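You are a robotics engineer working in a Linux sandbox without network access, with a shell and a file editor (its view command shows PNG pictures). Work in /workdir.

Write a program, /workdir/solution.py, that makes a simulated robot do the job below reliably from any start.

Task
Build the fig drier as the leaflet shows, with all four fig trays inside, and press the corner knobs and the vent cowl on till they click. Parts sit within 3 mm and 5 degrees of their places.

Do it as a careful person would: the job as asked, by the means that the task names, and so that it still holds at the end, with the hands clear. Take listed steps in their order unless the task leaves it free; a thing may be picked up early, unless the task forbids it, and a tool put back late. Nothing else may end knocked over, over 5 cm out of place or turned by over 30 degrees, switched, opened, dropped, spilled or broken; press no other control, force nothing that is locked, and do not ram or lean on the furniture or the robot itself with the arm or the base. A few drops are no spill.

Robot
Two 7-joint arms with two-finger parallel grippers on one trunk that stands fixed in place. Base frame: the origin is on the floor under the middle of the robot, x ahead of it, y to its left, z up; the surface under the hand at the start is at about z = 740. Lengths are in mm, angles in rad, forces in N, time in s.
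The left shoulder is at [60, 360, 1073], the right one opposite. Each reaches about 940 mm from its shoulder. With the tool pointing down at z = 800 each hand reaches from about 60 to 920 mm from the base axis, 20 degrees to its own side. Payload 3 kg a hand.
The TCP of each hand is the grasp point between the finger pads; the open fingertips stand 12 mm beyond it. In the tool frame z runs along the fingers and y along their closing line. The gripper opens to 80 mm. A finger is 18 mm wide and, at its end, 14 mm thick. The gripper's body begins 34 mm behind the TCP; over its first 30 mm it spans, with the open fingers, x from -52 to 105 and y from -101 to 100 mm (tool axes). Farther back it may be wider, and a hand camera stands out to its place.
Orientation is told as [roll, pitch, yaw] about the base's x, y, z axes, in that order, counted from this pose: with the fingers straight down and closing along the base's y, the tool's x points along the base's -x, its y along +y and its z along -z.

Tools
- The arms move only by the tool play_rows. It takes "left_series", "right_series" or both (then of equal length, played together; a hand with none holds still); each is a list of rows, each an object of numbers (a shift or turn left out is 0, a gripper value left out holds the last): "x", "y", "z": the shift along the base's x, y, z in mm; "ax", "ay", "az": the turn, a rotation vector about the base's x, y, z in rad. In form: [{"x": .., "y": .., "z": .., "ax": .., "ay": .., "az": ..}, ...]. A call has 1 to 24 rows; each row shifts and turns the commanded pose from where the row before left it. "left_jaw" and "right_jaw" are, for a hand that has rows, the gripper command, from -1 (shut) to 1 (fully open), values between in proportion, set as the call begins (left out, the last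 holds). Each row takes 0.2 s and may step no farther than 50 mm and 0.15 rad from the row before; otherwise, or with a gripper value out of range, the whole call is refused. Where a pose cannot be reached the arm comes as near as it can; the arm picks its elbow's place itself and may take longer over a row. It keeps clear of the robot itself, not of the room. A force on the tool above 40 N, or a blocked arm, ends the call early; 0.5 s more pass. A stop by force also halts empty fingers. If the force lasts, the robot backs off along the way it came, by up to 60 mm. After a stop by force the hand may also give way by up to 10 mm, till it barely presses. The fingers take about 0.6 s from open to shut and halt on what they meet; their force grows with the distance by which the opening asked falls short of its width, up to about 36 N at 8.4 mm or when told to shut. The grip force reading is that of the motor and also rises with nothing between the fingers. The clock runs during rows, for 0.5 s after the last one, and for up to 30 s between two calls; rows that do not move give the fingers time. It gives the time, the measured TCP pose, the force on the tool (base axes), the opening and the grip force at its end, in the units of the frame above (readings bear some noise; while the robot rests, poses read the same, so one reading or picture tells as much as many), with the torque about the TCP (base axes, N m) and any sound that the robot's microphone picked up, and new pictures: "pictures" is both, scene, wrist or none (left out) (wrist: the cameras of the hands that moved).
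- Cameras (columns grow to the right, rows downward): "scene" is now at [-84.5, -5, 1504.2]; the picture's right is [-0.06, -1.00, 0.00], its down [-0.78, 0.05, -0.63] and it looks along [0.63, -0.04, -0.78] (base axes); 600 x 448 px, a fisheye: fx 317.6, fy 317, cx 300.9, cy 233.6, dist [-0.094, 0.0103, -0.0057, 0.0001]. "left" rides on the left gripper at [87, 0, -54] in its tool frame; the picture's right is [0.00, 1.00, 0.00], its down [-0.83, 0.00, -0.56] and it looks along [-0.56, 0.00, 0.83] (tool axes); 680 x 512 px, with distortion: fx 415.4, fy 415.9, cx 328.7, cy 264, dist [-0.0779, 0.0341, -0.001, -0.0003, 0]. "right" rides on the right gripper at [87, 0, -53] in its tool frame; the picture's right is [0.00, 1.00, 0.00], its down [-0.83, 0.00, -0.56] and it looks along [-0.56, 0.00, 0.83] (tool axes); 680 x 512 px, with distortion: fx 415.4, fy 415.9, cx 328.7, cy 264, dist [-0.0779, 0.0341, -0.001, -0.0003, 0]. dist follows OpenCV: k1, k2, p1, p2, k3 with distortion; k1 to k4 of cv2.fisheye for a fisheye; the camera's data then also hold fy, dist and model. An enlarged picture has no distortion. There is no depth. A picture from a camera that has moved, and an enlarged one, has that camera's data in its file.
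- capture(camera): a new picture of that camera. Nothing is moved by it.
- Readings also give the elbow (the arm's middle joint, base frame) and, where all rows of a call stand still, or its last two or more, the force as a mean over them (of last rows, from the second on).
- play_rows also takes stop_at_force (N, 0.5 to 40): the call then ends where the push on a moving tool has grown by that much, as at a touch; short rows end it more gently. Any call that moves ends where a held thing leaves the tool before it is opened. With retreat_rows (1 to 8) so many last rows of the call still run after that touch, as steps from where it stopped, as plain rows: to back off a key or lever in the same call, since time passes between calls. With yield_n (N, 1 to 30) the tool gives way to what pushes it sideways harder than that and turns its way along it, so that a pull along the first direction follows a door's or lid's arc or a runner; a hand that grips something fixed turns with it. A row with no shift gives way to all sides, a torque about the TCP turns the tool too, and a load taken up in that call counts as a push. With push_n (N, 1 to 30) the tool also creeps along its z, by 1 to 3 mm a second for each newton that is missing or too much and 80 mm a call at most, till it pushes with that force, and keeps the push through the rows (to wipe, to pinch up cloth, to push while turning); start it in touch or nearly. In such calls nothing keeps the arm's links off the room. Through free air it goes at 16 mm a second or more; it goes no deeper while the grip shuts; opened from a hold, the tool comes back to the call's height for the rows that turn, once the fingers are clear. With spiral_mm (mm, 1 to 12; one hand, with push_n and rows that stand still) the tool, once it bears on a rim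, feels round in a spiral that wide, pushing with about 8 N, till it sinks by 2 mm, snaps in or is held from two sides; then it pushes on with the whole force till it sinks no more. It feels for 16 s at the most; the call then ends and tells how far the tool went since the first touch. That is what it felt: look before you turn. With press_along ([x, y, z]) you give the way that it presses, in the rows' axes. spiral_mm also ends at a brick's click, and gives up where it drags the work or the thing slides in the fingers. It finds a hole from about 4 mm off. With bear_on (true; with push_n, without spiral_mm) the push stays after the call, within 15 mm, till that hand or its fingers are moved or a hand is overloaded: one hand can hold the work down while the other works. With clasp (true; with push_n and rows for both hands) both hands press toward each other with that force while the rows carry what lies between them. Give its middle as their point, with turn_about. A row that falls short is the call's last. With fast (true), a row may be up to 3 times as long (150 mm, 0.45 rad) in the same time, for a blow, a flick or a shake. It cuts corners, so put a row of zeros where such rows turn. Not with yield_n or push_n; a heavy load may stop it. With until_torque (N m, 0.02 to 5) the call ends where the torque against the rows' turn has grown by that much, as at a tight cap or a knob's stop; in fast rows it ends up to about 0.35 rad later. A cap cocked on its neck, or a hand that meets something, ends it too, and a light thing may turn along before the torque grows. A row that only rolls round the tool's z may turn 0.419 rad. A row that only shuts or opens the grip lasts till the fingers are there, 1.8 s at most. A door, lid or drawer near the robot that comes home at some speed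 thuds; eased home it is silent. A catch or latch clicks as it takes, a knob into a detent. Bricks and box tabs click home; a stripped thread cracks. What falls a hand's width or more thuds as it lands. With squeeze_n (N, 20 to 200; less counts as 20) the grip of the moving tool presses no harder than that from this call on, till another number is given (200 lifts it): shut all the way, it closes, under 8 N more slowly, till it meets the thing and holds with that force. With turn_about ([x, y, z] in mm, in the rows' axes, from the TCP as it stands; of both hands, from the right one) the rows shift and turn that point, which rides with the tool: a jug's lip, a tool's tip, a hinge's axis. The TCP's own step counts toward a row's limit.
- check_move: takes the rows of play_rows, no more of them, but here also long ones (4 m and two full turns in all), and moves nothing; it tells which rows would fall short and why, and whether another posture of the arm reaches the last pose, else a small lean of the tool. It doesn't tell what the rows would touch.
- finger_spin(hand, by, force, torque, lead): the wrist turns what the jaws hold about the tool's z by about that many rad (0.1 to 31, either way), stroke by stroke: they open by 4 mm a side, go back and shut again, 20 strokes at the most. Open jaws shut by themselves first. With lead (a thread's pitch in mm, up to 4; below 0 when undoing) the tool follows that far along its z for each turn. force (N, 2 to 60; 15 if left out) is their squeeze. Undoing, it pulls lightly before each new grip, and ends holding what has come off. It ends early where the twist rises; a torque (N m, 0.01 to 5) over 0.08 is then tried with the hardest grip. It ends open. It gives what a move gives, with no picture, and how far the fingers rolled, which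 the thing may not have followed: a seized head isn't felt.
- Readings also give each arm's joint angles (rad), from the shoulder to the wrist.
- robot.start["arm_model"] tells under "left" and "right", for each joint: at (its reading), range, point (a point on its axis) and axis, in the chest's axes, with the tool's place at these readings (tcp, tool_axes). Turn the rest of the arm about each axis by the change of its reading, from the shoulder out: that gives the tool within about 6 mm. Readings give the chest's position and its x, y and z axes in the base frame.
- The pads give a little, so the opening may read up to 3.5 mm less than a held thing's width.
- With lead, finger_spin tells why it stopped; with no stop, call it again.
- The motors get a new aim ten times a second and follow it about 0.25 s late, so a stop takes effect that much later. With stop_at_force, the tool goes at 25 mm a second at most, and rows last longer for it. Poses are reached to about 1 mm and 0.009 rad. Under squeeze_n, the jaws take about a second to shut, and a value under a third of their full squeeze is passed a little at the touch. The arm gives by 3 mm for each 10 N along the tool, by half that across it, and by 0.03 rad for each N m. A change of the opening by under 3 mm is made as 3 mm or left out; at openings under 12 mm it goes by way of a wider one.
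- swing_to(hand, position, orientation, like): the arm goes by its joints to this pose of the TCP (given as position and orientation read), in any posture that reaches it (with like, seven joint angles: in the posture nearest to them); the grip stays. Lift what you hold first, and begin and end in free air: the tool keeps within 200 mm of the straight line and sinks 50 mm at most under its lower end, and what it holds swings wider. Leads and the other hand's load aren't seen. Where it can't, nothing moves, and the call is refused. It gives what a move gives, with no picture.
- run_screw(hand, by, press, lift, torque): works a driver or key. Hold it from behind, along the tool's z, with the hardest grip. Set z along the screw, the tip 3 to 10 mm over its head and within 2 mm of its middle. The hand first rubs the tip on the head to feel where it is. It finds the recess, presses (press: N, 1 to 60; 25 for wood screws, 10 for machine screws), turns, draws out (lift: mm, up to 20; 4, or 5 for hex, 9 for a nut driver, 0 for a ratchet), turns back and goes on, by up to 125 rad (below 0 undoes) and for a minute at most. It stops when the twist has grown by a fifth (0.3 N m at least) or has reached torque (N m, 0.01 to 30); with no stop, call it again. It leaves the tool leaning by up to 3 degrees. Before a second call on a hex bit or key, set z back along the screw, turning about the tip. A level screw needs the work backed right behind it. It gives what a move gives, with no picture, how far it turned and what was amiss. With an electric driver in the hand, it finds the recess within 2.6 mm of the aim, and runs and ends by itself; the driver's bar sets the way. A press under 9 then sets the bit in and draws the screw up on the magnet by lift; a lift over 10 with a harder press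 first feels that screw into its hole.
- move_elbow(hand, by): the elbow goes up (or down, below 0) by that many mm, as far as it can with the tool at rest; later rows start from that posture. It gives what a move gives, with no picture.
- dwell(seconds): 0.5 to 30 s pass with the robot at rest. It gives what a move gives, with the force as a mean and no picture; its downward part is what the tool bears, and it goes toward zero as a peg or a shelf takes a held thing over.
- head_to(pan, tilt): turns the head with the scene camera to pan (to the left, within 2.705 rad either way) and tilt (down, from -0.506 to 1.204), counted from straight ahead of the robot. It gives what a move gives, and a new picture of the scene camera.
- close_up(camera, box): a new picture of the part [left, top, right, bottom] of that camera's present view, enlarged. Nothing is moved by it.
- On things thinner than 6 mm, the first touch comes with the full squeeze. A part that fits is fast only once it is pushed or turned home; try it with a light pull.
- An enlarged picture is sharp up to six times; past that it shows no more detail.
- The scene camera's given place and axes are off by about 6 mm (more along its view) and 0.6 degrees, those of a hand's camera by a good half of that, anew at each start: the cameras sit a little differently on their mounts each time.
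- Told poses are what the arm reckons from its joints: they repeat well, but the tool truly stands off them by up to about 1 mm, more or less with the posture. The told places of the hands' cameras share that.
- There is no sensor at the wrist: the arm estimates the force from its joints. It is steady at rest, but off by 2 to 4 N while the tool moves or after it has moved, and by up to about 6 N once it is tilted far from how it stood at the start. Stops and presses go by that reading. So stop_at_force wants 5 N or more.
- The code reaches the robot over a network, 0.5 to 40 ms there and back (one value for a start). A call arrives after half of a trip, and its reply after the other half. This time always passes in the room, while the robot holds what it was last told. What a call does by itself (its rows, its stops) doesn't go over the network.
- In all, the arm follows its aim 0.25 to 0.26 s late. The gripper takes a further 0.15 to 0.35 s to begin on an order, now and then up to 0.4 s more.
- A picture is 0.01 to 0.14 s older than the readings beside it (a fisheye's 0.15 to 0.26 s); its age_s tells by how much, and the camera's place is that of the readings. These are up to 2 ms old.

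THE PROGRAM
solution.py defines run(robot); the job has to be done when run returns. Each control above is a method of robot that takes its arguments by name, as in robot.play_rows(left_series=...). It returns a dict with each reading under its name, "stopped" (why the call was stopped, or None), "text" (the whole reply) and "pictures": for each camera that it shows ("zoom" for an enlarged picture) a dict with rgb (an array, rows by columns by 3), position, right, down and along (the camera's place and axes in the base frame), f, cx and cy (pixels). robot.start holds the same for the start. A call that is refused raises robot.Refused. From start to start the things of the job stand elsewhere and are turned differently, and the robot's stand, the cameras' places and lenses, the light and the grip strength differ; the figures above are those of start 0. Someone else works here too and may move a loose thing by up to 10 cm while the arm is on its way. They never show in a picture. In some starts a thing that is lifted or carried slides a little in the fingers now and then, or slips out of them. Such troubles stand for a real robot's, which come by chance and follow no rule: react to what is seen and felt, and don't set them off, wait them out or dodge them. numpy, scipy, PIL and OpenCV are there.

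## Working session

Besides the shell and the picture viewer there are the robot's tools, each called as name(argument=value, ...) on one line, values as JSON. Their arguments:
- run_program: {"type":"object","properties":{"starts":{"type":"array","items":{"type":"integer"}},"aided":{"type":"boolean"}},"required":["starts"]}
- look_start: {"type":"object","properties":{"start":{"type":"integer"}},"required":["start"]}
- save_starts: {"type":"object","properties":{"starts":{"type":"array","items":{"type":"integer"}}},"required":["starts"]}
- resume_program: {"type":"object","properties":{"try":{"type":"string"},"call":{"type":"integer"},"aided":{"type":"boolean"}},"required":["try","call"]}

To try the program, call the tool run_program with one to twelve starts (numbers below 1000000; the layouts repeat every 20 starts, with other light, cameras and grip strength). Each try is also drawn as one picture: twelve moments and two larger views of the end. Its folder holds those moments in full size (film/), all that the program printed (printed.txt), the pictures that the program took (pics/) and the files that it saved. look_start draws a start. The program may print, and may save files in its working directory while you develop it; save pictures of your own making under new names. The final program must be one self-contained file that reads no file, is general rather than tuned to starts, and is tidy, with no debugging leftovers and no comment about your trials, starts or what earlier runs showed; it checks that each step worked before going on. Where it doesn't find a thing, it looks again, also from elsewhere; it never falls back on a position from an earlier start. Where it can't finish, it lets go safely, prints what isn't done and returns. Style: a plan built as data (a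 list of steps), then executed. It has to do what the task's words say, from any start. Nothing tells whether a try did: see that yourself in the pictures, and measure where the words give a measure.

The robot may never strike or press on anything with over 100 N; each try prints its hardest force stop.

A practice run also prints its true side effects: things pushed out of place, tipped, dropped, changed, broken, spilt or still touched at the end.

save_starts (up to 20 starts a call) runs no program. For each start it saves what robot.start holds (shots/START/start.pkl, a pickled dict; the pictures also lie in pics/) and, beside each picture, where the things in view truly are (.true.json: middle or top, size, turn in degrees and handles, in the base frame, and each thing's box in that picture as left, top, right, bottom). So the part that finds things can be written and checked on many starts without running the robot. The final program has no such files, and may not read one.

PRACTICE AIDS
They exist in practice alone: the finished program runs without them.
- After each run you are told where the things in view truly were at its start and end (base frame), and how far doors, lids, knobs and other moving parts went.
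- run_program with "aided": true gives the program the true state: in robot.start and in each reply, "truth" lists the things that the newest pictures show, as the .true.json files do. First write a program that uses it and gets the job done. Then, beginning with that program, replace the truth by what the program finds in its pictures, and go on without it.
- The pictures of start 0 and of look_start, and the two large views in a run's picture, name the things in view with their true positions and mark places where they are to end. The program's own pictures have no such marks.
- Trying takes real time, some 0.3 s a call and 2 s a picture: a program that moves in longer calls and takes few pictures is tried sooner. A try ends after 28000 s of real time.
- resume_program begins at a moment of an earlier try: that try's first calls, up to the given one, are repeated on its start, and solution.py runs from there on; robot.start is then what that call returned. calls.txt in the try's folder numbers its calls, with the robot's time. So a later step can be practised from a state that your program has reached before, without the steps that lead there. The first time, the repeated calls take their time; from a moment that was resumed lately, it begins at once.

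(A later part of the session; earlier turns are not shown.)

```bash
cd /workdir && cat src/80_builder.py src/90_plan.py
```

```text
# ---------------------------------------------------------------- the job

NUDGES = [(0.0, 0.0), (0.0, 0.0), (0.8, 0.0), (-0.8, 0.0), (0.0, 0.8), (0.0, -0.8)]
HINDRANCES = {KNOBS: 250, COWLS: 250, TRAYS: 250, ROOFS: 800}  # what it is worth, in mm of way, to leave them be


class Builder(Handler):
    """Builds the drier."""

    def __init__(self, robot):
        super().__init__(robot)
        self.measured = []

    # Getting ready

    def look_round(self):
        self.survey(self.head_views(), (ROOFS, BASES, RACKS, TRAYS))

    def calibrate(self, hand, kind):
        arm = getattr(self, hand)
        part = max(self.find(kind), key=lambda part: arm.slack(part.pose))
        if not self.visit(arm, part):
            raise Setback(f"the {kind.name} is not where it was")
        self.calibrate_hand(arm, part)
        self.measured.append(part)

    def take_stock(self):
        self.table_z = float(np.mean([part.pose[2, 3] for part in self.measured]))
        self.survey(self.calibrate_head(self.head_views(), self.measured), ON_TABLE)
        points = self.obstacles()
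        self.known_area = np.array([points[:, :2].min(0), points[:, :2].max(0)])

    # Getting a part into a hand that can bring it to its seat

    def placings(self, arm, kind, seat, grip, spare=6.0, base=None):
        """The poses on the base, each with its way in, by which the arm can seat a part that it holds by this grip."""
        if not grip.seats or kind is TRAYS and arm is self.right:
            return
        base = self.base.pose if base is None else base
        found = [(pose, entry) for pose in ([seat] if kind is TRAYS else kind.spun(seat)) for entry in kind.entries
                 if all(arm.reaches(base @ pose @ shift @ grip.pose, spare) for shift in (entry[0], entry[-1], kind.last))]
        for pose, entry in sorted(found, key=lambda placing: arm.strain(base @ placing[0] @ placing[1][0] @ grip.pose)):
            if tilt_of(grip.pose) < 0.05 or self.is_clear(arm, base @ pose @ grip.pose, grip.opening, self.obstacles()):
                yield pose, entry

    def best_hold(self, kind, places, seat):
        """The hold, if any, by which one of some parts goes straight from its place to the seat."""
        options = []
        for arm, grip in itertools.product(self.arms, kind.grips):
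            for pose, _ in itertools.islice(self.placings(arm, kind, seat, grip), 1):
                strain = arm.strain(self.base.pose @ pose @ grip.pose)
                options += [(strain + self.cost(hold) + 0.05 * apart(place, self.base.pose), hold)
                            for part, place in places.items() for hold in self.holds(arm, part, place, [grip])]
        return next(iter(self.open_holds(hold for _, hold in sorted(options, key=lambda option: option[0]))), None)

    def routes(self, giver, kind, held, seat, passes):
        """Hand-overs (grip, pose) that bring a part to a hand that can seat it, at once or by a further one."""
        for grip in (grip for grip in kind.grips if not grip.pinch and grip.cost <= 100):
            if any(self.placings(giver.mate, kind, seat, grip)) if passes == 1 else not grip.seats:
                poses = self.meetings(giver, kind, held, grip)
                if poses and (passes == 1 or any(self.routes(giver.mate, kind, grip.pose, seat, 1))):
                    yield from ((grip, pose) for pose in poses[:4])

    def pass_on(self, arm, seat):
        """Hands the held part over toward a hand that can seat it; returns whether there was a way."""
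        self.withdraw(arm.mate, arm.mate.rest)
        for passes in (1, 2):
            for grip, pose in self.routes(arm, arm.load.kind, inverse(arm.lie), seat, passes):
                if arm.can_turn_to(pose @ inverse(arm.lie)) and arm.mate.can_turn_to(pose @ grip.pose):
                    self.hand_over(arm, grip, pose)
                    return True
        return False

    def bring_nearer(self, part, seat):
        """Moves a part on toward a pose from which it can go to the seat; returns whether there was a way."""
        kind = part.kind
        if kind.marks:
            return self.shift(part, (spot for spot in self.free_spots(part, [self.base.pose])
                                     if self.best_hold(kind, {part: spot}, seat)))
        for hold in self.all_holds(part):
            if self.is_open(hold) and any(any(self.routes(hold.arm, kind, hold.grip.pose, seat, passes)) for passes in (1, 2)):
                self.pick(hold)
                return True
        return False

    def fetch(self, kind, seat):
        """Picks up a part for the seat or brings one nearer. One that has strayed goes first."""
        for stray in (True, False):
            parts = [part for part in self.find(kind) if part.stray == stray]
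            hold = parts and self.best_hold(kind, {part: part.pose for part in parts}, seat)
            if hold:
                self.pick(hold)
            if hold or any(self.bring_nearer(part, seat) for part in parts):
                return
        raise Setback(f"no {kind.name} can be reached")

    def take(self, kind, seat):
        """Returns an arm that holds a part for this seat."""
        for _ in range(10):
            arm = self.left if self.left.load else self.right
            if not arm.load:
                self.fetch(kind, seat)
            elif any(self.placings(arm, kind, seat, arm.grip, 2)):
                return arm
            elif kind.marks or not self.pass_on(arm, seat):
                self.put_back(arm)
        raise Setback(f"no {kind.name} could be taken")

    # The base

    def is_workable(self, base, spare):
        """Whether the arms reach all that they have to build on a base in this pose."""
        jobs = [(FRAMES, NEAR_SEAT), (FRAMES, FAR_SEAT), (SCREENS, BACK_SEAT), (SCREENS, FRONT_SEAT),
                (TRAYS, TRAY_SEATS[0]), (TRAYS, TRAY_SEATS[-1]), (ROOFS, ROOF_SEAT)]
        return all(any(any(self.placings(self.left if kind is TRAYS else self.right, kind, seat, grip, spare, base))
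                       for grip in kind.grips[:2]) for kind, seat in jobs)

    def track(self, *stops):
        """The base's poses on its way through these stops."""
        return [at(*(share * (end - start)[:3, 3])) @ start
                for start, end in zip((self.base.pose, *stops), stops) for share in np.linspace(0, 1, 9)]

    def in_the_way(self, stops, spare):
        backs = [inverse(pose) for pose in self.track(*stops)]
        found = []
        for part in self.standing(self.base):
            if part.holder is not self.base and any(apart(part.pose, stop) < 300 for stop in (self.base.pose, *stops)):
                points = moved(part.pose, part.kind.shape.points[::4])
                gaps = [BASE.gap(moved(back, points)) for back in backs]
                if min(gaps) < min(spare, gaps[0] - 1) or gaps[-1] < part.kind.room + spare - 8:
                    found.append(part)
        return found

    def choose_site(self):
        """The stops on the base's way to the handiest place to build at, and the parts that have to make way."""
        base, options = self.base.pose, []
        edge = self.known_area[0, 0] + base[0, 3] - self.base.points()[:, 0].min()
        for x, y in itertools.product(np.arange(edge - 30, 760, 10), base[1, 3] + np.arange(-120, 121, 10)):
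            site = at(x, y, base[2, 3], yaw_of(base))
            beyond = sum(self.right.slack(site @ raised(seat, 30)) < 15 for seat in KNOB_SEATS)
            cost = apart(site, base) + 5 * max(0.0, edge - x) + 50 * beyond
            options += [(cost, [site]), (cost + 60, [at(base[0, 3] - x) @ site, site])]
        best = (math.inf, None, [])
        for cost, stops in sorted(options, key=lambda option: option[0]):
            if cost < best[0] and self.is_workable(stops[-1], 22):
                hindrances = self.in_the_way(stops, 12)
                cost += sum(HINDRANCES.get(part.kind, math.inf) for part in hindrances)
                if cost < best[0]:
                    best = (cost, stops, hindrances)
        if best[1] is None:
            raise Setback("there is no room to build the drier")
        return best[1:]

    def clear_site(self, landmark=None):
        """Looks at the base, or at a part on it, and moves away what is in its way; returns the stops on that way."""
        self.empty_hands()
        for _ in range(10):
            base, = self.find(BASES)
            if self.visit(max(self.arms, key=lambda arm: arm.slack(base.pose)), landmark or base):
                stops, hindrances = self.choose_site()
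                if not hindrances:
                    self.building = True
                    return stops
                if not self.shift(hindrances[0], self.free_spots(hindrances[0], self.track(*stops))):
                    raise Setback(f"there is no room for the {hindrances[0].kind.name}")
        raise Setback("the way for the base cannot be cleared")

    def draw_base(self, frame, stop):
        """Takes hold of a side frame that is pegged into the base and slides the base to the stop by it."""
        way = (stop - self.base.pose)[:3, 3]
        heading = way / np.linalg.norm(way)
        holds = [hold for hold in self.all_holds(frame) if hold.grip.seats and hold.arm.reaches(at(*way) @ hold.hand)]
        holds.sort(key=lambda hold: self.cost(hold) + 10 * hold.hand[:3, 3] @ heading)
        hold = next(filter(self.is_open, holds), None)  # at its trailing end, or else it would tip out of the holes
        if hold is None:
            raise Setback("the base cannot be reached")
        arm = hold.arm
        arm.set_jaws(hold.grip.opening)
        self.travel(arm, backed(hold.hand, 35))
        self.close_on(arm, frame, hold.grip)
        start = arm.pose
        braced = start @ rolled(0.14 * np.cross(heading, UP) @ start[:3, 0])  # this keeps the frame upright
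        try:
            arm.move(at(*way / 4) @ braced, at(*way) @ braced, stride=5, stop_at_force=15)
            arm.go(at(*(arm.pose - start)[:3, 3]) @ start)
            arm.let_go()
        finally:
            self.put_at(self.base, at(*(arm.pose - start)[:2, 3]) @ self.base.pose)
        arm.lift(35)
        self.locate(arm.mate, self.base)
        frame.pose = self.base.pose @ frame.seat
        self.measure(arm, frame)

    def site_base(self, seat):
        """Draws the base, by the side frame in this seat, to where the arms reach all of the drier."""
        for count in range(6):
            frame = self.build_in(FRAMES, seat, Builder.stand_in)
            stops = self.clear_site(frame)
            if apart(stops[-1], self.base.pose) < (30 if count else 5) and self.is_workable(self.base.pose, 12) \
                    and not self.in_the_way([self.base.pose], 4):
                return
            self.draw_base(frame, stops[0])
        raise Setback("the base is not within reach")

    # Putting a part in

    def line_up(self, arm, seat):
        """Brings the held part before its seat and measures both; returns its pose on the base and its way in."""
        kind = arm.load.kind
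        for _ in range(5):
            pose, entry = next(self.placings(arm, kind, seat, arm.grip, 2), (None, None))
            if pose is None:
                raise Setback(f"the {kind.name} cannot be brought to its place")
            start = pose @ at(*entry[0][:3, 3]) @ kind.hover
            goal = self.base.pose @ start @ inverse(arm.lie)
            self.travel(arm, goal if apart(arm.pose, goal) < 30 else self.overhead(arm, goal))
            offset = (self.measure(arm, arm.load) - start)[:3, 3]
            if np.linalg.norm(offset[:2]) < 8 and offset[2] < 40:
                return pose, entry
        raise Setback(f"the {kind.name} cannot be lined up")

    def engage(self, arm, seat):
        """Brings the held part some way into its seat; returns the pose on the base that it is to have."""
        for nudge in NUDGES:
            pose, entry = self.line_up(arm, seat)
            way = [self.base.pose @ at(*nudge) @ pose @ shift @ inverse(arm.lie) for shift in entry]
            arm.settle(way[0], arm.lie[:3, 3])
            arm.move(*way[1:], start=way[0], stride=3.0 if arm.load.kind is TRAYS else 1.5, stop_at_force=10)
            error = step_of(inverse(pose @ entry[-1]) @ self.measure(arm, arm.load))
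            if np.linalg.norm(error[:2]) < 4 and error[2] < 2.5 and np.linalg.norm(error[3:5]) < 0.04:
                return pose
            back = self.shift_to(arm, pose @ entry[0] @ at(y=22)) if arm.load.kind is TRAYS else (0, 0, 15)
            arm.go(at(*back) @ arm.pose, stride=8)
            self.locate(arm.mate, self.base)
        raise Setback(f"the {arm.load.kind.name} does not go in")

    def shift_to(self, arm, pose):
        """The shift that takes the held part to a pose on the base."""
        return (self.base.pose @ pose - arm.held())[:3, 3]

    def stand_in(self, arm, seat):
        """Lowers a side frame, a screen or the roof into its seat and lets go."""
        part, pose = arm.load, self.engage(arm, seat)
        for _ in range(4):
            if part.kind is SCREENS:
                arm.settle(raised(self.base.pose @ pose, -self.shift_to(arm, pose)[2]) @ inverse(arm.lie))
            above_trays = self.base.pose[2, 3] + TRAY_SEATS[-1][2, 3] + TRAY_HEIGHT + FINGERTIP + 3
            depth = self.shift_to(arm, pose)[2] - 1.0
            if seat is FRONT_SEAT:
                depth = max(depth, above_trays - arm.pose[2, 3])
            if not arm.feel((0, 0, depth), 10, stride=4):
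                break
            self.measure(arm, part)
            if self.lacks(part, seat) < 5:
                break
        else:
            arm.go(self.overhead(arm, arm.pose), stride=10)
            raise Setback(f"the {part.kind.name} jams")
        arm.let_go().pose = self.base.pose @ pose
        arm.lift(30)
        self.measure(arm, part)

    def slide_in(self, arm, seat):
        """Slides a tray in on its runners as far as the hand goes and lets go."""
        self.engage(arm, seat)
        if arm.feel(self.shift_to(arm, raised(seat @ TRAYS.last, 4)), 8, stride=5):
            if np.linalg.norm(self.shift_to(arm, seat @ TRAYS.last)) > 8:
                arm.go(at(*self.shift_to(arm, seat @ TRAYS.entries[0][0] @ at(y=22))) @ arm.pose, stride=10)
                raise Setback("the tray catches on the frames")
        arm.feel((0, 0, self.shift_to(arm, seat)[2]), 6, stride=1.5)
        part = arm.let_go()
        part.pose = self.base.pose @ seat @ at(y=(inverse(self.base.pose) @ part.pose)[1, 3])
        arm.lift(18)
        arm.go(self.behind_tray(seat, self.lacks(part, seat) + 8, 18), stride=20)

    def set_on(self, arm, seat):
        """Sets a knob on its peg or the cowl in its collar and lets go."""
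        arm.clicked = False
        pose = self.engage(arm, seat)
        arm.feel((0, 0, self.shift_to(arm, pose)[2] + 1.0), 6, stride=1.5)
        part = arm.let_go()
        part.pose, part.clicked = self.base.pose @ raised(pose, 2), arm.clicked
        arm.go(backed(arm.pose, 30), stride=10)

    # Bringing it home

    def seating(self, part, seat):
        """Of the poses on the base in which a part fills the seat, the one nearest to its own."""
        return min(part.kind.spun(seat), key=lambda pose: misfit_of(self.base.pose @ pose, part.pose)[1])

    def lacks(self, part, seat):
        """How far a part still has to go into the seat; without end if it is not on its way in."""
        kind, on_base, pose = part.kind, inverse(self.base.pose) @ part.pose, self.seating(part, seat)
        x, y, z = moved(on_base, kind.top) - moved(pose, kind.top)
        across, along, most = (z, y, 60) if kind is TRAYS else (y, z, 12)
        straight = tilt_of(on_base) < 0.15 if kind.round else misfit_of(on_base, pose)[1] < 0.08
        return along if straight and math.hypot(x, across) < 4 and -4 < along < most else math.inf

    def behind_tray(self, seat, distance, height=0.0):
        """The left hand's pose with the back of an open finger at a tray that stands out this far."""
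        poses = [self.base.pose @ seat @ at(0, distance + TRAY_DEPTH / 2 + FINGER_BACK, TRAY_HEIGHT + height, yaw)
                 for yaw in (0, math.pi)]
        return min(poses, key=lambda pose: abs(self.left.roll(pose)))

    def push_tray(self, part, seat, beyond):
        """Pushes a tray that lies on its runners to the middle, or a little beyond."""
        arm, out = self.left, self.lacks(part, seat)
        self.travel(arm, self.behind_tray(seat, out + 8, 18))
        arm.set_jaws(80)
        arm.settle(self.behind_tray(seat, out + 6))
        arm.feel((self.behind_tray(seat, -beyond) - arm.pose)[:3, 3], 8, stride=4)
        reached = (arm.pose - self.behind_tray(seat, 0))[:3, 3] @ self.base.pose[:3, 1]
        arm.go(self.behind_tray(seat, reached + 5), self.behind_tray(seat, reached + 5, 60), stride=15)
        part.pose = self.base.pose @ seat @ at(y=max(reached, 0.0))
        self.measure(arm, part)

    def press_on(self, part):
        """Presses the shut fingertips on the top of a part: firmly where it is to click."""
        top, points = moved(part.pose, part.kind.top), self.obstacles(part)
        options = [(arm, at(*top, yaw_of(arm.pose) + turn) @ pitched(lean) @ at(-7 * np.sign(lean), 0, FINGERTIP + 4))
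                   for arm in self.arms for turn in turns(12) for lean in (0, 0.15, -0.15, 0.3, -0.3)]
        for arm, pose in sorted(options, key=lambda option: 200 * tilt_of(option[1])
                                + misfit_of(option[1], option[0].pose) @ (1, 50)):
            if arm.reaches(raised(pose, 15), 3) and self.is_clear(arm, pose, 0, points):
                break
        else:
            raise Setback(f"the {part.kind.name} cannot be reached")
        self.travel(arm, raised(pose, 12))
        arm.set_jaws(0)
        arm.settle(raised(pose, 6))
        arm.feel((0, 0, -25), 6, stride=2)
        arm.lift(arm.press(28 if part.kind.round else 8) + 25)
        part.clicked = part.kind.round and arm.clicked
        if not part.clicked:
            arm.set_jaws(80)
            self.measure(arm, part)

    def build_in(self, kind, seat, put_in):
        """Puts a part in its seat, unless it is there already, brings it home and returns it."""
        self.find(kind)
        part = next((part for part in self.standing() if part.kind is kind and not part.doubts
                     and self.lacks(part, seat) < math.inf), None)
        if part is None:
            arm = self.take(kind, seat)
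            part = arm.load
            put_in(self, arm, seat)
        for count in range(4):
            lack = self.lacks(part, seat)
            if part.clicked or ((count > 1 and lack < 0.8) if kind.round else lack < 1.7):
                part.holder, part.seat = self.base, self.seating(part, seat)
                part.pose = self.base.pose @ part.seat
                return part
            if lack == math.inf:
                break
            self.push_tray(part, seat, 0.3 + 1.2 * count) if kind is TRAYS else self.press_on(part)
        part.stray, part.doubts = True, 1
        raise Setback(f"the {kind.name} does not sit in its place")

    def empty_hands(self):
        for arm in self.arms:
            if arm.load:
                self.put_back(arm)

    def finish(self):
        self.empty_hands()
        self.park()


# ---------------------------------------------------------------- the plan

TRIES = 10
CLEAR_AWAY = ("take the hands clear", Builder.finish)
PLAN = [
    ("find the parts", Builder.look_round),
    ("calibrate the right hand's camera", Builder.calibrate, "right", ROOFS),
    ("calibrate the left hand's camera", Builder.calibrate, "left", TRAYS),
    ("take stock of the parts", Builder.take_stock),
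    ("clear a place to build at", Builder.clear_site),
    ("peg the nearer side frame into the base", Builder.build_in, FRAMES, NEAR_SEAT, Builder.stand_in),
    ("draw the base within reach", Builder.site_base, NEAR_SEAT),
    ("peg the other side frame into the base", Builder.build_in, FRAMES, FAR_SEAT, Builder.stand_in),
    ("slide the back screen down", Builder.build_in, SCREENS, BACK_SEAT, Builder.stand_in),
    *((f"slide fig tray {number} in", Builder.build_in, TRAYS, seat, Builder.slide_in)
      for number, seat in enumerate(TRAY_SEATS, 1)),
    ("slide the front screen down", Builder.build_in, SCREENS, FRONT_SEAT, Builder.stand_in),
    ("set the roof on the pegs", Builder.build_in, ROOFS, ROOF_SEAT, Builder.stand_in),
    *((f"press corner knob {number} on till it clicks", Builder.build_in, KNOBS, seat, Builder.set_on)
      for number, seat in enumerate(KNOB_SEATS, 1)),
    ("press the vent cowl on till it clicks", Builder.build_in, COWLS, COWL_SEAT, Builder.set_on),
    CLEAR_AWAY,
]


def carry_out(builder, name, action, *arguments):
    """Tries a step a few times; returns whether it was done."""
    for _ in range(TRIES):
        try:
            action(builder, *arguments)
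            return True
        except (Setback, builder.robot.Refused) as trouble:
            print(f"{name}: {trouble}")
    return False


def run(robot):
    builder = Builder(robot)
    for number, step in enumerate(PLAN):
        if not carry_out(builder, *step):
            carry_out(builder, *CLEAR_AWAY)
            print("Not done: " + "; ".join(name for name, *_ in PLAN[number:]))
            return
    print("The fig drier is built.")
```

```bash
cd /workdir && cat src/50_kinds.py src/60_arm.py
```

```text
# ---------------------------------------------------------------- the parts of the kit

CLEAR_SIGHT = 0.42


@dataclass(eq=False)
class Grip:
    """A way to hold a part."""
    pose: np.ndarray          # the hand's, in the part's frame
    width: float              # between the fingers
    opening: int              # of the fingers as they come to it
    seats: bool = False       # whether the part can be built in from it
    pinch: bool = False       # whether just the fingertips get hold
    rough: np.ndarray = None  # how the part lay, if it is only to be set down like that elsewhere
    cost: float = 0.0


@dataclass(eq=False)
class Kind:
    """How a kind of part looks, how it is held and how it goes in."""
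    name: str
    count: int
    shape: Shape
    marks: list = None                           # its colours, if it stands on the table
    core: list = None                            # and those by which it is found when it has fallen
    flips: list = field(default_factory=lambda: [IDENTITY])  # turns that leave the latter much the same
    spins: int = 2                               # in how many turns about its z it is just the same
    spacing: float = 150.0                       # how near two of them can lie
    grips: list = field(default_factory=list)
    play: tuple = (3.0, 0.8, 3.0, 0.02, 0.05, 0.01)  # in the fingers, along and about the hand's axes
    entries: list = field(default_factory=list)  # ways into its seat: its poses, counted from the seat
    hover: np.ndarray = field(default_factory=lambda: at(z=12))  # where it waits, counted from the way's start
    last: np.ndarray = field(default_factory=at)  # its pose as it is let go, counted from the seat
    clear_sight: float = CLEAR_SIGHT             # the least agreement in a hand's camera
    least_agreement: float = 0.25                # and in a search
    least_merit: float = 0.1
    room: float = 10.0                           # that it needs beside the drier to be picked up

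    def __post_init__(self):
        body = Shape(meshes=hand_shape(80).boxes[6:])
        self.grips = [grip for grip in self.grips if not body.escape(grip.pose, grip.pose[:3, 2], self.shape.skin, 3.0)]

    @property
    def round(self):
        return self.spins > 4

    @property
    def middle(self):
        return self.shape.bounds.mean(0)

    @property
    def top(self):
        """The middle of the face by which it is pressed down."""
        return UP * self.shape.skin[np.abs(self.shape.skin[:, :2]).max(1) < 20, 2].max()

    def spun(self, pose):
        return [pose @ at(yaw=turn) for turn in turns(self.spins)]

    def flipped(self, pose):
        """Poses about the same middle that are easily taken for this one."""
        centre = pose @ at(*self.middle)
        centre = at(*centre[:3, 3]) if self.round else centre @ inverse(self.flips[0])
        return [centre @ flip @ at(*-self.middle) for flip in self.flips]


def leaning(grips, seating=0.0):
    """The grips, and the same with the hand leaning about the fingers' closing line, which gives more reach."""
    return grips + [Grip(backed(grip.pose, 6 * size) @ pitched(lean), grip.width, grip.opening,
                         seats=size <= seating, cost=grip.cost + 200 * size)
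                    for size in (0.1, 0.2, 0.3, 0.4, 0.5) for lean in (size, -size) for grip in grips]


def round_grips(height, reach, width):
    """Across the axis at this height, from straight above to straight below."""
    return [Grip(backed(at(z=height) @ pitched(lean), reach + min(3.5, 6 * abs(lean))), width, width + 20,
                 seats=abs(lean) < 0.31, cost=200 * abs(lean)) for lean in 0.15 * np.arange(-20, 22)]


def rail_grips(offsets, height, width, seating=0.0):
    """Across the top rail, from its middle toward the camera's end."""
    return leaning([Grip(at(0, side * offset, height, -side * QUARTER), width, width + 22, seats=True, cost=2 * offset)
                    for offset in offsets for side in (1, -1)], seating)


def side_grips(x, y, width):
    """Across the thickness of an upright side."""
    return [Grip(at(x, side * y, z) @ rolled(-side * QUARTER) @ at(yaw=yaw), width, width + 26, cost=100)
            for z in (40, 70) for side in (1, -1) for yaw in (QUARTER, -QUARTER)]


def pinches(face, x, bars):
    """Across bars (y, z, width, whether upright) from the face toward +x or -x, with the fingertips at x."""
    return [Grip(backed(at(x, y, z) @ pitched(face * QUARTER), FINGERTIP) @ at(yaw=turn + QUARTER * (not standing)),
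                 width, width + 14, pinch=True, cost=200 + 0.3 * math.hypot(y, z - 70))
            for y, z, width, standing in bars for turn in (0, math.pi)]


def straight_entry(height, depth):
    return [[at(z=height + 3), at(z=height - depth)]]


def leaning_entry(side):
    """A screen has no chamfer: one corner dips into its groove, then the edge, then the screen is set upright."""
    return [at(side * across, along, FRAME_HEIGHT - depth) @ motion([0, 0, 0, -rake, side * lean, 0]) @ at(-4 * side, -77)
            for across, along, depth, lean, rake in ((2.0, 75.0, -3.0, 0.2, 0.03), (2.0, 75.0, 2.0, 0.2, 0.03),
                                                     (2.0, 78.2, 2.0, 0.2, 0.03), (2.0, 78.2, 2.0, 0.2, 0.0),
                                                     (4.7, 78.0, 2.5, 0.2, 0.0), (4.7, 77.5, 4.5, 0.1, 0.0),
                                                     (4.2, 77.0, 8.0, 0.0, 0.0))]


def toppled(*tilts):
    return [IDENTITY, pitched(math.pi)] + [at(yaw=yaw) @ pitched(tilt) for tilt in tilts for yaw in turns(10)]


FLAT_FLIPS = [pitched(QUARTER) @ rolled(roll) @ at(yaw=yaw) for roll in turns(4) for yaw in turns(2)]
TRAY_GRIPS = leaning([Grip(at(0, 57, 17, yaw), TRAY_WALL, 28, seats=True) for yaw in (0, math.pi)]
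                     + [Grip(at(66.5, 17, 17, yaw), TRAY_WALL, 20, cost=150) for yaw in (QUARTER, -QUARTER)])
FRAME_GRIPS = (rail_grips((20, 40), 136, 16, 0.4) + side_grips(2, 78, 20)
               + pinches(-1, -3.5, [(y, z, 24, True) for y in (68, -68) for z in (30, 70, 110)] + [(0, 135, 14, False)])
               + pinches(1, 13, [(y, z, 38, False) for y in (0, 35, -35) for z in (29, 61, 93)]))
SCREEN_BARS = [(y, z, 13, True) for y in (70.5, -70.5) for z in (30, 70, 110)] \
    + [(y, z, 13, False) for y in (0, 40, -40) for z in (6.5, 133.5)]
SCREEN_GRIPS = rail_grips((0, 15, 30), 140, 8) + side_grips(0, 77, 8) + pinches(1, 1.5, SCREEN_BARS)
ROUND_PLAY = (1.0, 0.8, 1.5, 0.005, 0.03, 0.005)

BASES = Kind("drier base", 1, BASE, BASE_MARKS, BASE_MARKS[:4])
RACKS = Kind("rack", 1, RACK, RACK_MARKS, least_agreement=0.1, least_merit=0.04)
ROOFS = Kind("drier roof", 1, ROOF, ROOF_MARKS, ROOF_MARKS[:2] + ROOF_MARKS[3:], [IDENTITY, at(yaw=QUARTER)],
             grips=leaning([Grip(at(z=22.5, yaw=yaw), 36, 60, seats=True) for yaw in (0, QUARTER)]),
             play=(1.0, 0.8, 2.0, 0.02, 0.05, 0.05), entries=straight_entry(PEG_ABOVE, 6))
TRAYS = Kind("fig tray", 4, TRAY, TRAY_MARKS, TRAY_CORE, [IDENTITY, at(yaw=QUARTER)], spacing=100, grips=TRAY_GRIPS,
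             play=(3.0, 0.8, 3.0, 0.05, 0.05, 0.02), entries=[[at(y=152, z=4), at(y=112, z=4)]],
             hover=at(y=22, z=12), last=at(y=42))
KNOBS = Kind("corner knob", 4, KNOB, KNOB_MARKS, KNOB_CORE, toppled(QUARTER, 2.45), 24, 24, round_grips(10, 5, 22),
             ROUND_PLAY, straight_entry(PEG_ABOVE - ROOF_HEIGHT, 5), clear_sight=0.3, least_merit=0.2, room=55)
COWLS = Kind("vent cowl", 1, COWL, COWL_MARKS, COWL_CORE, toppled(1.2, 2.7), 24, 40, round_grips(25, 3, 42),
             ROUND_PLAY, straight_entry(SPIGOT, 5), clear_sight=0.3, least_merit=0.12, room=45)
FRAMES = Kind("side frame", 2, FRAME, None, FRAME_CORE, FLAT_FLIPS, 1, grips=FRAME_GRIPS,
              entries=straight_entry(PEG_BELOW, 6))
SCREENS = Kind("fly screen", 2, SCREEN, None, SCREEN_CORE, FLAT_FLIPS[:4:2], grips=SCREEN_GRIPS,
               entries=[leaning_entry(1), leaning_entry(-1)])
ON_TABLE = (ROOFS, BASES, RACKS, TRAYS, KNOBS, COWLS)

# Where the parts belong, in the base's frame; its +y is the front.
EAVES = BASE_HEIGHT + FRAME_HEIGHT
NEAR_SEAT, FAR_SEAT = at(-POST_X, 0, BASE_HEIGHT), at(POST_X, 0, BASE_HEIGHT, math.pi)
BACK_SEAT, FRONT_SEAT = (at(0, y, BASE_HEIGHT, QUARTER) for y in (-GROOVE_Y, GROOVE_Y))
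TRAY_SEATS = [at(z=BASE_HEIGHT + top) for top in RUNNER_TOPS]
ROOF_SEAT = at(z=EAVES)
KNOB_SEATS = [at(x, y, EAVES + ROOF_HEIGHT) for x, y in both(POST_X, POST_Y)]
COWL_SEAT = at(z=EAVES + COLLAR_TOP - SPIGOT)


@dataclass(eq=False)
class Part:
    """A part with its last known pose."""
    kind: Kind
    pose: np.ndarray
    holder: "Part" = None     # the rack or the base that it sits in
    seat: np.ndarray = None   # its pose on that holder
    lost: bool = False        # it is no longer at its pose and has to be looked for
    stray: bool = False       # it was lost and may lie any way up
    doubts: int = 0           # how often it was not to be had at its pose
    clicked: bool = False

    def points(self):
        return moved(self.pose, self.kind.shape.skin)

    def note(self, pose):
        """Notes a new pose, turned as like the old one as the part's symmetry allows."""
        turn = yaw_of(inverse(pose) @ self.pose)
        self.pose = pose @ at(yaw=turn if self.kind.round else turn - wrapped(turn, 2 * math.pi / self.kind.spins))


# ---------------------------------------------------------------- an arm with its hand and camera

HAND_TO_WRIST, WRIST_OFFSET, ARM_LENGTH = 210.0, 88.0, 719.0
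ROLL_MIDDLE, ROLL_RANGE, MOST_TILT = 0.785, 2.65, 1.0
LEAST_TURN = 0.006  # the arm follows neither smaller turns nor shifts of less than a whole millimetre
MOST_ROWS = 24
PLAIN_POSTURE = [0.0, 0.0, 0.0, 2.3, 0.0, 1.0]


class Setback(Exception):
    """Something did not work out; the step may be tried again."""


def row_of(step):
    return dict(zip(("x", "y", "z", "ax", "ay", "az"), map(float, step)))


def rows_through(poses):
    return [row_of([*(after - before)[:3, 3], *step_of(after @ inverse(before))[3:]])
            for before, after in zip(poses, poses[1:])]


class Arm:
    def __init__(self, robot, name, side):
        self.robot, self.name, self.side = robot, name, side
        self.shoulder = np.array([60.0, 360.0 * side, 1073.0])
        self.rest = at(330, 620 * side, 1050)
        self.read(robot.start)
        self.lens = View(robot.start["pictures"][name])
        self.mount = inverse(self.pose) @ self.lens.told
        self.mount_error = self.posture_error = IDENTITY
        self.load = self.grip = self.lie = None  # the held part, the grip on it and its pose in the hand
        self.mate = None
        self.clicked = False

    def read(self, reply):
        self.reply = reply
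        self.pose = at(*reply[self.name + "_position"])
        self.pose[:3, :3] = Rotation.from_euler("xyz", reply[self.name + "_orientation"]).as_matrix()
        self.opening = reply[self.name + "_width"]
        self.force = np.array(reply[self.name + "_wrist_force"])

    # What the arm can reach

    def wrist(self, pose):
        flange = moved(pose, (0, 0, HAND_TO_WRIST))
        outward = flange - self.shoulder
        outward -= pose[:3, 2] * (outward @ pose[:3, 2])
        return flange - WRIST_OFFSET * outward / np.linalg.norm(outward)

    def slack(self, pose):
        """How much farther the arm could stretch."""
        return ARM_LENGTH - float(np.linalg.norm(self.wrist(pose) - self.shoulder))

    def easy_yaw(self, pose):
        """The yaw at which the last joint is in the middle of its range."""
        x, y = pose[:2, 3] - self.shoulder[:2]
        return math.atan2(y, x) - self.side * ROLL_MIDDLE

    def roll(self, pose):
        return wrapped(yaw_of(pose) - self.easy_yaw(pose))

    def strain(self, pose):
        """How awkward a pose is: best the hand is upright, faces away from the shoulder and has reach to spare."""
        return 8 * abs(self.roll(pose) - self.side * ROLL_MIDDLE) + 60 * tilt_of(pose) - min(self.slack(pose), 25)

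    def reaches(self, pose, spare=6.0):
        tilt = tilt_of(pose)
        return tilt < MOST_TILT and abs(self.roll(pose)) < ROLL_RANGE - 0.6 * tilt and self.slack(pose) > spare

    def can_turn_to(self, goal):
        """Whether the joints allow a pose; for a hand that leans much, the robot itself is asked."""
        if tilt_of(goal) < 0.55:
            return True
        rows = rows_through([self.pose] + self.way(self.pose, goal, 150.0, 0.4))
        return "fall short" not in self.robot.check_move(**{self.name + "_series": rows})["text"]

    def within_reach(self, pose):
        for _ in range(3):
            inward = self.shoulder[:2] - pose[:2, 3]
            pose = at(*(max(0.0, 3.0 - self.slack(pose)) * inward / np.linalg.norm(inward))) @ pose
        return pose

    # Moving

    def way(self, start, goal, stride, turn=0.14):
        """Evenly spaced poses after start up to goal, turning the way that the last joint allows."""
        ends = []
        for pose in (start, goal):
            yaw = self.easy_yaw(pose) + self.roll(pose)
            ends.append(np.r_[step_of(pose @ at(yaw=-yaw)), yaw])
        change = ends[1] - ends[0]
        count = math.ceil(max(np.linalg.norm(change[:3]) / stride, np.linalg.norm(change[3:]) / turn, 1))
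        return [self.within_reach(motion(step) @ at(yaw=step[6])) for step in np.linspace(*ends, count + 1)[1:]]

    def play(self, rows, **options):
        """Plays the rows; returns why they were stopped, if they were."""
        self.posture_error = IDENTITY
        for first in range(0, len(rows), MOST_ROWS):
            self.read(self.robot.play_rows(**{self.name + "_series": rows[first:first + MOST_ROWS]}, **options))
            self.clicked |= any(sound in str(self.reply.get("heard")) for sound in ("snap", "click"))
            if self.load and self.opening < min(self.grip.width - 4, 15):
                self.load.lost = True
                raise Setback(f"the {self.let_go().kind.name} slipped out of the fingers")
            if self.reply["stopped"]:
                return self.reply["stopped"]
        return None

    def move(self, *goals, start=None, stride=40.0, **options):
        """Goes through the goals, or, given a start, makes the steps that would lead from there through them."""
        poses = [self.pose if start is None else start]
        for goal in goals:
            poses += self.way(poses[-1], goal, stride)
        return self.play(rows_through(poses), **options)

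    def go(self, *goals, stride=40.0):
        """A move through free air."""
        stopped = self.move(*goals, stride=stride)
        if stopped:
            raise Setback(f"the {self.name} arm was {stopped}")

    def lift(self, height, stride=10.0):
        self.go(raised(self.pose, height), stride=stride)

    def feel(self, shift, force=7.0, stride=3.0):
        """A slow shift that ends at a touch; returns whether it did."""
        return bool(self.move(at(*shift) @ self.pose, stride=stride, stop_at_force=force))

    def press(self, force):
        """Presses down step by step, up to this force or a click; returns by how much the aim was lowered."""
        self.clicked, rest, travel = False, self.force[2], 0.0
        while not self.clicked and self.force[2] - rest < force and travel < 1.5 * force:
            travel += 3.0
            if self.play([{"z": -1.0}] * 3):
                break
        return travel

    def settle(self, goal, point=(0.0, 0.0, 0.0)):
        """Goes to the goal and corrects the pose until a point of the hand is where the goal has it."""
        self.go(goal, stride=20.0)
        for may_turn in (True, True, False, False):
            turn = step_of(goal @ inverse(self.pose))[3:]
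            turn *= may_turn * (np.abs(turn) > LEAST_TURN)
            lever = moved(motion([0, 0, 0, *turn]), self.pose[:3, :3] @ point)
            shift = np.round(0.85 * (moved(goal, point) - self.pose[:3, 3] - lever))
            if not (turn.any() or shift.any()):
                return
            self.play([row_of([*shift, *turn])])

    def raise_elbow(self):
        """Brings an elbow that has sunk to one side back up, so that the forearm comes down from above."""
        sideways = np.cross(UP, self.wrist(self.pose) - self.shoulder)
        if abs((self.reply[self.name + "_elbow"] - self.shoulder) @ sideways) > 120 * np.linalg.norm(sideways):
            self.read(self.robot.move_elbow(hand=self.name, by=200))

    def untwist(self):
        """Swings the arm, far from everything, back into its plain posture if its upper arm has twisted."""
        joints = list(self.reply[self.name + "_joint angles"])
        if abs(joints[2]) > 0.8:
            try:
                self.read(self.robot.swing_to(hand=self.name, position=self.reply[self.name + "_position"],
                                              orientation=self.reply[self.name + "_orientation"],
                                              like=PLAIN_POSTURE + joints[6:]))
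            except self.robot.Refused:
                self.raise_elbow()

    def set_jaws(self, opening):
        if abs(opening - self.opening) > 2:
            self.play([{"x": 0.0}] * 2, **{self.name + "_jaw": opening / 40.0 - 1.0})

    def held(self):
        """The pose of the part in the hand."""
        return self.pose @ self.lie

    def let_go(self):
        part, self.load = self.load, None
        part.pose = self.held()
        self.set_jaws(self.grip.opening)
        return part

    def body(self):
        return hand_shape(round(self.opening))

    # Looking

    def looking_at(self, point, distance, yaw, pitch=0.0):
        """The hand's pose that has a point before its camera, well below the fingers in the picture."""
        turned = at(yaw=yaw) @ pitched(pitch)
        return at(*(point - moved(turned @ self.mount, distance * np.array([0.0, -0.17, 0.985])))) @ turned

    def look(self, points):
        """An enlarged picture of these points."""
        error = self.mount_error @ self.posture_error
        self.lens.pose = self.pose @ self.mount @ error
        picture = self.robot.close_up(camera=self.name, box=self.lens.box_around(points))["pictures"]["zoom"]
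        return View(picture, error, [(Shape(meshes=self.body().boxes[:6]), self.pose), (self.mate.body(), self.mate.pose)])
```

```bash
cd /workdir && cat src/20_shapes.py; cat dev/hd.py dev/n2.py dev/mk.sh; ls runs/033_start9 runs/033_start12 | head -80
```

```text
# ---------------------------------------------------------------- shapes


def box(x0, x1, y0, y1, z0, z1):
    return np.sort([[x0, y0, z0], [x1, y1, z1]], axis=0).astype(float)


class Shape:
    """Boxes, upright rods (x, y, z0, z1, radius), level rings (x, y, z, radius) and edgeless meshes."""

    def __init__(self, boxes=(), rods=(), rings=(), meshes=(), step=4.0):
        self.boxes, self.rods = [*boxes, *meshes], list(rods)
        points, ways = [np.zeros((0, 3))], [np.zeros((0, 3))]
        for low, high in boxes:
            for axis in range(3):
                length = high[axis] - low[axis]
                count = int(max(3, length / step)) if length > 3 else 0
                for u, v in itertools.product((low, high), repeat=2):
                    line = np.zeros((count, 3))
                    line[:, axis] = np.linspace(low[axis], high[axis], count + 2)[1:-1]
                    line[:, axis - 1], line[:, axis - 2] = u[axis - 1], v[axis - 2]
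                    points.append(line)
                    ways.append(np.tile(np.eye(3)[axis], (count, 1)))
        for x, y, z, radius in rings:
            turn = turns(int(max(20, 2.5 * radius)))
            points.append([x, y, z] + radius * np.c_[np.cos(turn), np.sin(turn), 0 * turn])
            ways.append(np.c_[-np.sin(turn), np.cos(turn), 0 * turn])
        self.points, self.ways = np.vstack(points), np.vstack(ways)

    @staticmethod
    def joined(members, edgeless=()):
        """One shape of several (shape, pose), each turned by whole quarters at most."""
        whole = Shape()
        for shape, pose in (*members, *edgeless):
            whole.boxes += [np.sort(moved(pose, corners), axis=0) for corners in shape.boxes]
        for shape, pose in members:
            whole.rods += [(*moved(pose, (x, y, z0)), z1 + pose[2, 3], radius) for x, y, z0, z1, radius in shape.rods]
            whole.points = np.vstack([whole.points, moved(pose, shape.points)])
            whole.ways = np.vstack([whole.ways, shape.ways @ pose[:3, :3].T])
        return whole

    @cached_property
    def skin(self):
        """Points all over the surface."""
        points = [np.zeros((0, 3))]
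        for low, high in self.boxes:
            grid = np.array(list(itertools.product(*map(np.linspace, low, high, 2 + (high - low).astype(int) // 8))))
            points.append(grid[((grid == low) | (grid == high)).any(1)])
        for x, y, z0, z1, radius in self.rods:
            points += [np.add(circle(share * radius, z, 16), (x, y, 0))
                       for share, z in ((0.5, z0), (1, z0), (1, (z0 + z1) / 2), (1, z1), (0.5, z1))]
        return np.vstack(points)

    @cached_property
    def bounds(self):
        return np.array([self.skin.min(0), self.skin.max(0)])

    def lowest(self, pose):
        return float((self.skin @ pose[2, :3]).min() + pose[2, 3])

    def gap(self, points):
        """How far the nearest of the points lies outside the shape's level outline."""
        return float((np.abs(points[..., :2]) - np.abs(self.bounds[:, :2]).max(0)).max(-1).min())

    def spans(self, origins, rays, margin):
        """For each box and rod, after how many of their lengths the rays enter it and leave it."""
        origins, rays = np.atleast_2d(origins).T.copy(), np.atleast_2d(rays).T.copy()
        rays[np.abs(rays) < 1e-6] = 1e-6
        for low, high in self.boxes:
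            a, b = (low[:, None] - margin - origins) / rays, (high[:, None] + margin - origins) / rays
            yield np.minimum(a, b).max(0), np.maximum(a, b).min(0)
        for x, y, z0, z1, radius in self.rods:
            offset = origins[:2] - [[x], [y]]
            square = (rays[:2] ** 2).sum(0)
            middle = -(rays[:2] * offset).sum(0) / square
            half = np.sqrt(np.maximum(middle ** 2 - ((offset ** 2).sum(0) - (radius + margin) ** 2) / square, 0))
            a, b = (z0 - margin - origins[2]) / rays[2], (z1 + margin - origins[2]) / rays[2]
            yield np.maximum(middle - half, np.minimum(a, b)), np.minimum(middle + half, np.maximum(a, b))

    def depth(self, eye, points, margin=-0.03):
        """The share of the way from the eye to each point after which the shape is met (all in its own frame)."""
        nearest = np.full(len(points), np.inf)
        for enter, leave in self.spans(eye, points - eye, margin):
            nearest = np.where((enter < leave) & (leave > 0), np.minimum(nearest, enter), nearest)
        return nearest

    def escape(self, pose, way, points, margin):
        """How far the shape has to go that way from a pose until it is past all of the points."""
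        back = inverse(pose)
        return max(float(leave[enter < leave].max(initial=0.0))
                   for enter, leave in self.spans(moved(back, points), -back[:3, :3] @ way, margin))

    def edges(self, eye):
        """Points on the edges that show from the eye, and the edges' directions there."""
        points, ways = [self.points], [self.ways]
        for x, y, z0, z1, radius in self.rods:
            distance = math.hypot(eye[0] - x, eye[1] - y)
            if distance > 1.5 * radius and z1 - z0 > 5:
                heights = np.linspace(z0, z1, 10)[1:-1]
                for side in (1, -1):
                    turn = math.atan2(eye[1] - y, eye[0] - x) + side * math.acos(radius / distance)
                    points.append([(x + radius * math.cos(turn), y + radius * math.sin(turn), z) for z in heights])
                    ways.append(np.tile([0.0, 0.0, 1.0], (len(heights), 1)))
        points, ways = np.vstack(points), np.vstack(ways)
        shown = self.depth(eye, points) >= 1
        return points[shown], ways[shown]


# Every part has its origin in the middle of the face that it stands on. The drier is as wide as
# the base's x and opens along its y. A side frame's x points into the drier.
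POST_X, POST_Y = 84.0, 68.0
GROOVE_Y = 67.1
RUNNER_TOPS = (16.0, 48.0, 80.0, 112.0)
BASE_HEIGHT, FRAME_HEIGHT, SCREEN_HEIGHT, TRAY_HEIGHT, ROOF_HEIGHT = 18.0, 141.7, 140.0, 18.0, 8.0
PEG_BELOW, PEG_ABOVE = 14.0, 18.2
TRAY_DEPTH, TRAY_WALL = 121.0, 7.0
COLLAR_TOP, SPIGOT = 24.0, 10.0
FIGS = [(0.0, 0.0)] + [(x, y) for x in (42.0, -42.0) for y in (34.0, 0.0, -34.0)]

BASE = Shape(boxes=[box(-108, 108, -90, 90, 0, BASE_HEIGHT), box(-60, 60, -52, 52, 17, 18.4)],
             rings=[(x, y, BASE_HEIGHT, 4.85) for x, y in both(POST_X, POST_Y)])
FRAME = Shape(
    boxes=[box(-8, 8, -56, 56, 128, FRAME_HEIGHT)]
    + [box(x0, x1, side * y0, side * y1, 0, FRAME_HEIGHT) for side in (1, -1)
       for x0, x1, y0, y1 in ((-8, 6, 56, 80), (6, 12, 56, 62.4), (6, 12, 71.8, 80))]
    + [box(12, 21, -60, 60, top - 6, top - 0.2) for top in RUNNER_TOPS]
    + [box(-2, 12, -56, 56, top - 6, top + 5.6) for top in RUNNER_TOPS],
    rods=[(0, y, z0, z1, 4.5) for y in (POST_Y, -POST_Y)
          for z0, z1 in ((FRAME_HEIGHT, FRAME_HEIGHT + PEG_ABOVE - 3), (3 - PEG_BELOW, 0))],
    rings=[(0, y, FRAME_HEIGHT + PEG_ABOVE, 2.95) for y in (POST_Y, -POST_Y)],
    meshes=[box(-3, -2, -56, 56, 0, 128)], step=5.0)
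SCREEN = Shape(boxes=[box(-4, 4, side * 64, side * 77, 0, SCREEN_HEIGHT) for side in (1, -1)]
               + [box(-4, 4, -64, 64, z, z + 13) for z in (0, SCREEN_HEIGHT - 13)],
               meshes=[box(-0.5, 0.5, -64, 64, 13, SCREEN_HEIGHT - 13)], step=3.0)
TRAY = Shape(boxes=[box(side * 63, side * 70, -60.5, 60.5, 0, TRAY_HEIGHT) for side in (1, -1)]
             + [box(-63, 63, side * 53.5, side * 60.5, 0, TRAY_HEIGHT) for side in (1, -1)],
             rings=[(x, y, 15.6, 16.0) for x, y in FIGS], meshes=[box(-63, 63, -53.5, 53.5, 0, 1)])
ROOF = Shape(boxes=[box(-100, 100, -83, 83, 0, ROOF_HEIGHT)], rods=[(0, 0, ROOF_HEIGHT, COLLAR_TOP, 18.0)],
             rings=[(x, y, ROOF_HEIGHT, 5.25) for x, y in both(POST_X, POST_Y)]
             + [(0, 0, COLLAR_TOP, 18.0), (0, 0, COLLAR_TOP, 13.0)])
KNOB = Shape(rods=[(0, 0, 0, 16, 11.0), (0, 0, 16, 20, 6.4)],
             rings=[(0, 0, 0, 11.0), (0, 0, 0, 4.85), (0, 0, 16, 11.0), (0, 0, 20, 6.5)])
COWL = Shape(rods=[(0, 0, 0, 10, 12.0), (0, 0, 10, 23.4, 17.5), (0, 0, 23.4, 26.7, 21.0), (0, 0, 31, 35, 3.0)],
             rings=[(0, 0, 0, 12.0), (0, 0, 10, 17.5), (0, 0, 23.4, 21.0), (0, 0, 26.7, 21.0)])
RACK = Shape(boxes=[box(-105, 101, -89, 89, 0, 22)])
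FRAMES_IN_RACK = (at(-85.5, 0, 22), at(75.5, 0, 22, math.pi))
SCREENS_IN_RACK = (at(-25, 0, 5), at(25, 0, 5))
FULL_RACK = Shape.joined([(RACK, IDENTITY)] + [(FRAME, pose) for pose in FRAMES_IN_RACK]
                         + [(SCREEN, pose) for pose in SCREENS_IN_RACK])
FINGERTIP = 12.0    # beyond the grasp point
FINGER_BACK = 53.0  # from the grasp point to the back of a fully open finger


@lru_cache(maxsize=None)
def hand_shape(opening):
    """The gripper about its grasp point: z is up the fingers, y across them, the camera is at -x."""
    fingers = [box(-half, half, side * opening / 2, side * (opening / 2 + thickness), z0, z1) for side in (1, -1)
               for half, thickness, z0, z1 in ((9, 14, -FINGERTIP, 2), (10, 20, 2, 14), (11, 26, 14, 34))]
    return Shape(meshes=fingers + [box(-32, 32, -101, 101, 34, 100), box(-105, 52, -17, 17, 36, 80),
                                   box(-48, 48, -48, 48, 100, 260), box(-35, 35, -88, 0, 95, 140)])


exec(open('/workdir/dev/off.py').read())
import os,time;os.chdir('/tmp');exec(open('/workdir/dev/trace.py').read())
fit,adjust=_fit0,_adjust
def pk(path):
    d=pickle.load(open(glob.glob('/workdir/runs/'+path+'*')[0],'rb'));d['b'],d['part']=thawed(d['state']);d['views']=unpack(d['views']);return d
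exec(open('/workdir/dev/n1.py').read().split("if __name__")[0])
def full(s):
    b,L=world(s)
    sc=[t for t in L if t['name']=='fly screen']; fr=[t for t in L if t['name']=='side frame']
    c=np.mean([t['centre'][:2] for t in sc],0)
    d=np.subtract(sc[0]['centre'][:2],sc[1]['centre'][:2]); yaw=math.atan2(d[1],d[0])
    cands=[at(*c,740,yaw+t) for t in (0,math.pi)]
    def err(p): return sum(min(np.linalg.norm(moved(p@s_,(6.5,0,0))[:2]-t['centre'][:2]) for t in fr) for s_ in FRAMES_IN_RACK)
    pose=min(cands,key=err); rack=Part(RACKS,pose); b.parts.append(rack)
    b.parts+=[Part(FRAMES,pose@s_,rack,s_) for s_ in FRAMES_IN_RACK]+[Part(SCREENS,pose@s_,rack,s_) for s_ in SCREENS_IN_RACK]
    P=b.obstacles(); b.known_area=np.array([P[:,:2].min(0),P[:,:2].max(0)])
    return b
if __name__=='__main__':
  for s in range(20):
    b=full(s); t=time.time()
    print(s,'base',six(b.base.pose)[[0,1,5]],len(b.parts),end=' | ')
    try:
        stops,hin=b.choose_site()
    except Setback as e: print(e); continue
    print('stops',[tuple(np.round(p[:2,3]-b.base.pose[:2,3])) for p in stops],[h.kind.name for h in hin],end=' | ')
    h=b.best_hold(FRAMES,{p:p.pose for p in b.all_of(FRAMES)},NEAR_SEAT)
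    if h is None: print('NO HOLD'); continue
    print('hold',h.arm.name,FRAMES.grips.index(h.grip),'tilt %.2f'%tilt_of(h.grip.pose),'slack %.0f'%h.arm.slack(h.hand), 'seat slack %.0f'%h.arm.slack(b.base.pose@NEAR_SEAT@at(z=17)@h.grip.pose),'%.1fs'%(time.time()-t))
#!/bin/bash
# usage: [DROPS="dict(frame=.5,screen=.5,tray=.2,roof=.3,knob=.3,cowl=.5,most=4,rows=(2,30))"] [SEED=n] mk.sh [stop step] [state file]   |  mk.sh final
cd /workdir
if [ "$1" = final ]; then cat src/*.py > solution.py; else
( cat src/*.py dev/trace.py; echo "STOP, DROPS, SEED = ${1:-99}, ${DROPS:-None}, ${SEED:-0}"; if [ -n "$2" ]; then echo "RESUME = '/workdir/$2'"; else echo "RESUME = None"; fi ) > solution.py; fi
python3 -m py_compile solution.py && rm -rf __pycache__
runs/033_start12:
calls.txt
film
film.png
log.txt
measures.pkl
o0008_ROOF0.jpg
o0023_TRAY0.jpg
o0042_BASE0.jpg
o0045_TRAY0.jpg
o0049_TRAY0.jpg
o0058_m_TRAY0.jpg
o0066_BASE0.jpg
o0073_FRAME0.jpg
o0081_m_FRAME0.jpg
o0081_m_FRAME1.jpg
o0087_m_FRAME0.jpg
o0087_m_FRAME1.jpg
o0092_m_FRAME0.jpg
o0092_m_FRAME1.jpg
o0097_FRAME0.jpg
o0110_m_FRAME0.jpg
o0110_m_FRAME1.jpg
o0123_FRAME0.jpg
o0134_m_FRAME0.jpg
o0134_m_FRAME1.jpg
o0139_m_FRAME0.jpg
o0139_m_FRAME1.jpg
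o0144_m_FRAME0.jpg
o0144_m_FRAME1.jpg
o0151_SCREEN0.jpg
o0159_m_SCREEN0.jpg
o0159_m_SCREEN1.jpg
o0164_m_SCREEN0.jpg
o0164_m_SCREEN1.jpg
o0174_m_SCREEN0.jpg
o0174_m_SCREEN1.jpg
o0179_TRAY0.jpg
o0183_TRAY0.jpg
o0191_m_TRAY0.jpg
o0191_m_TRAY1.jpg
o0196_m_TRAY0.jpg
o0196_m_TRAY1.jpg
o0201_m_TRAY0.jpg
o0201_m_TRAY1.jpg
o0208_m_TRAY0.jpg
o0208_m_TRAY1.jpg
o0220_m_TRAY0.jpg
o0220_m_TRAY1.jpg
o0222_TRAY0.jpg
o0226_TRAY0.jpg
o0235_m_TRAY0.jpg
o0235_m_TRAY1.jpg
o0240_m_TRAY0.jpg
o0240_m_TRAY1.jpg
o0253_m_TRAY0.jpg
o0253_m_TRAY1.jpg
o0255_TRAY0.jpg
o0259_TRAY0.jpg
o0267_m_TRAY0.jpg
o0267_m_TRAY1.jpg
o0271_m_TRAY0.jpg
o0271_m_TRAY1.jpg
o0284_m_TRAY0.jpg
o0284_m_TRAY1.jpg
o0286_TRAY0.jpg
o0290_TRAY0.jpg
o0299_m_TRAY0.jpg
o0299_m_TRAY1.jpg
o0305_m_TRAY0.jpg
o0305_m_TRAY1.jpg
o0317_m_TRAY0.jpg
o0317_m_TRAY1.jpg
o0325_SCREEN0.jpg
o0334_m_SCREEN0.jpg
o0334_m_SCREEN1.jpg
o0342_m_SCREEN0.jpg
o0342_m_SCREEN1.jpg
o0349_m_SCREEN0.jpg
o0349_m_SCREEN1.jpg
```

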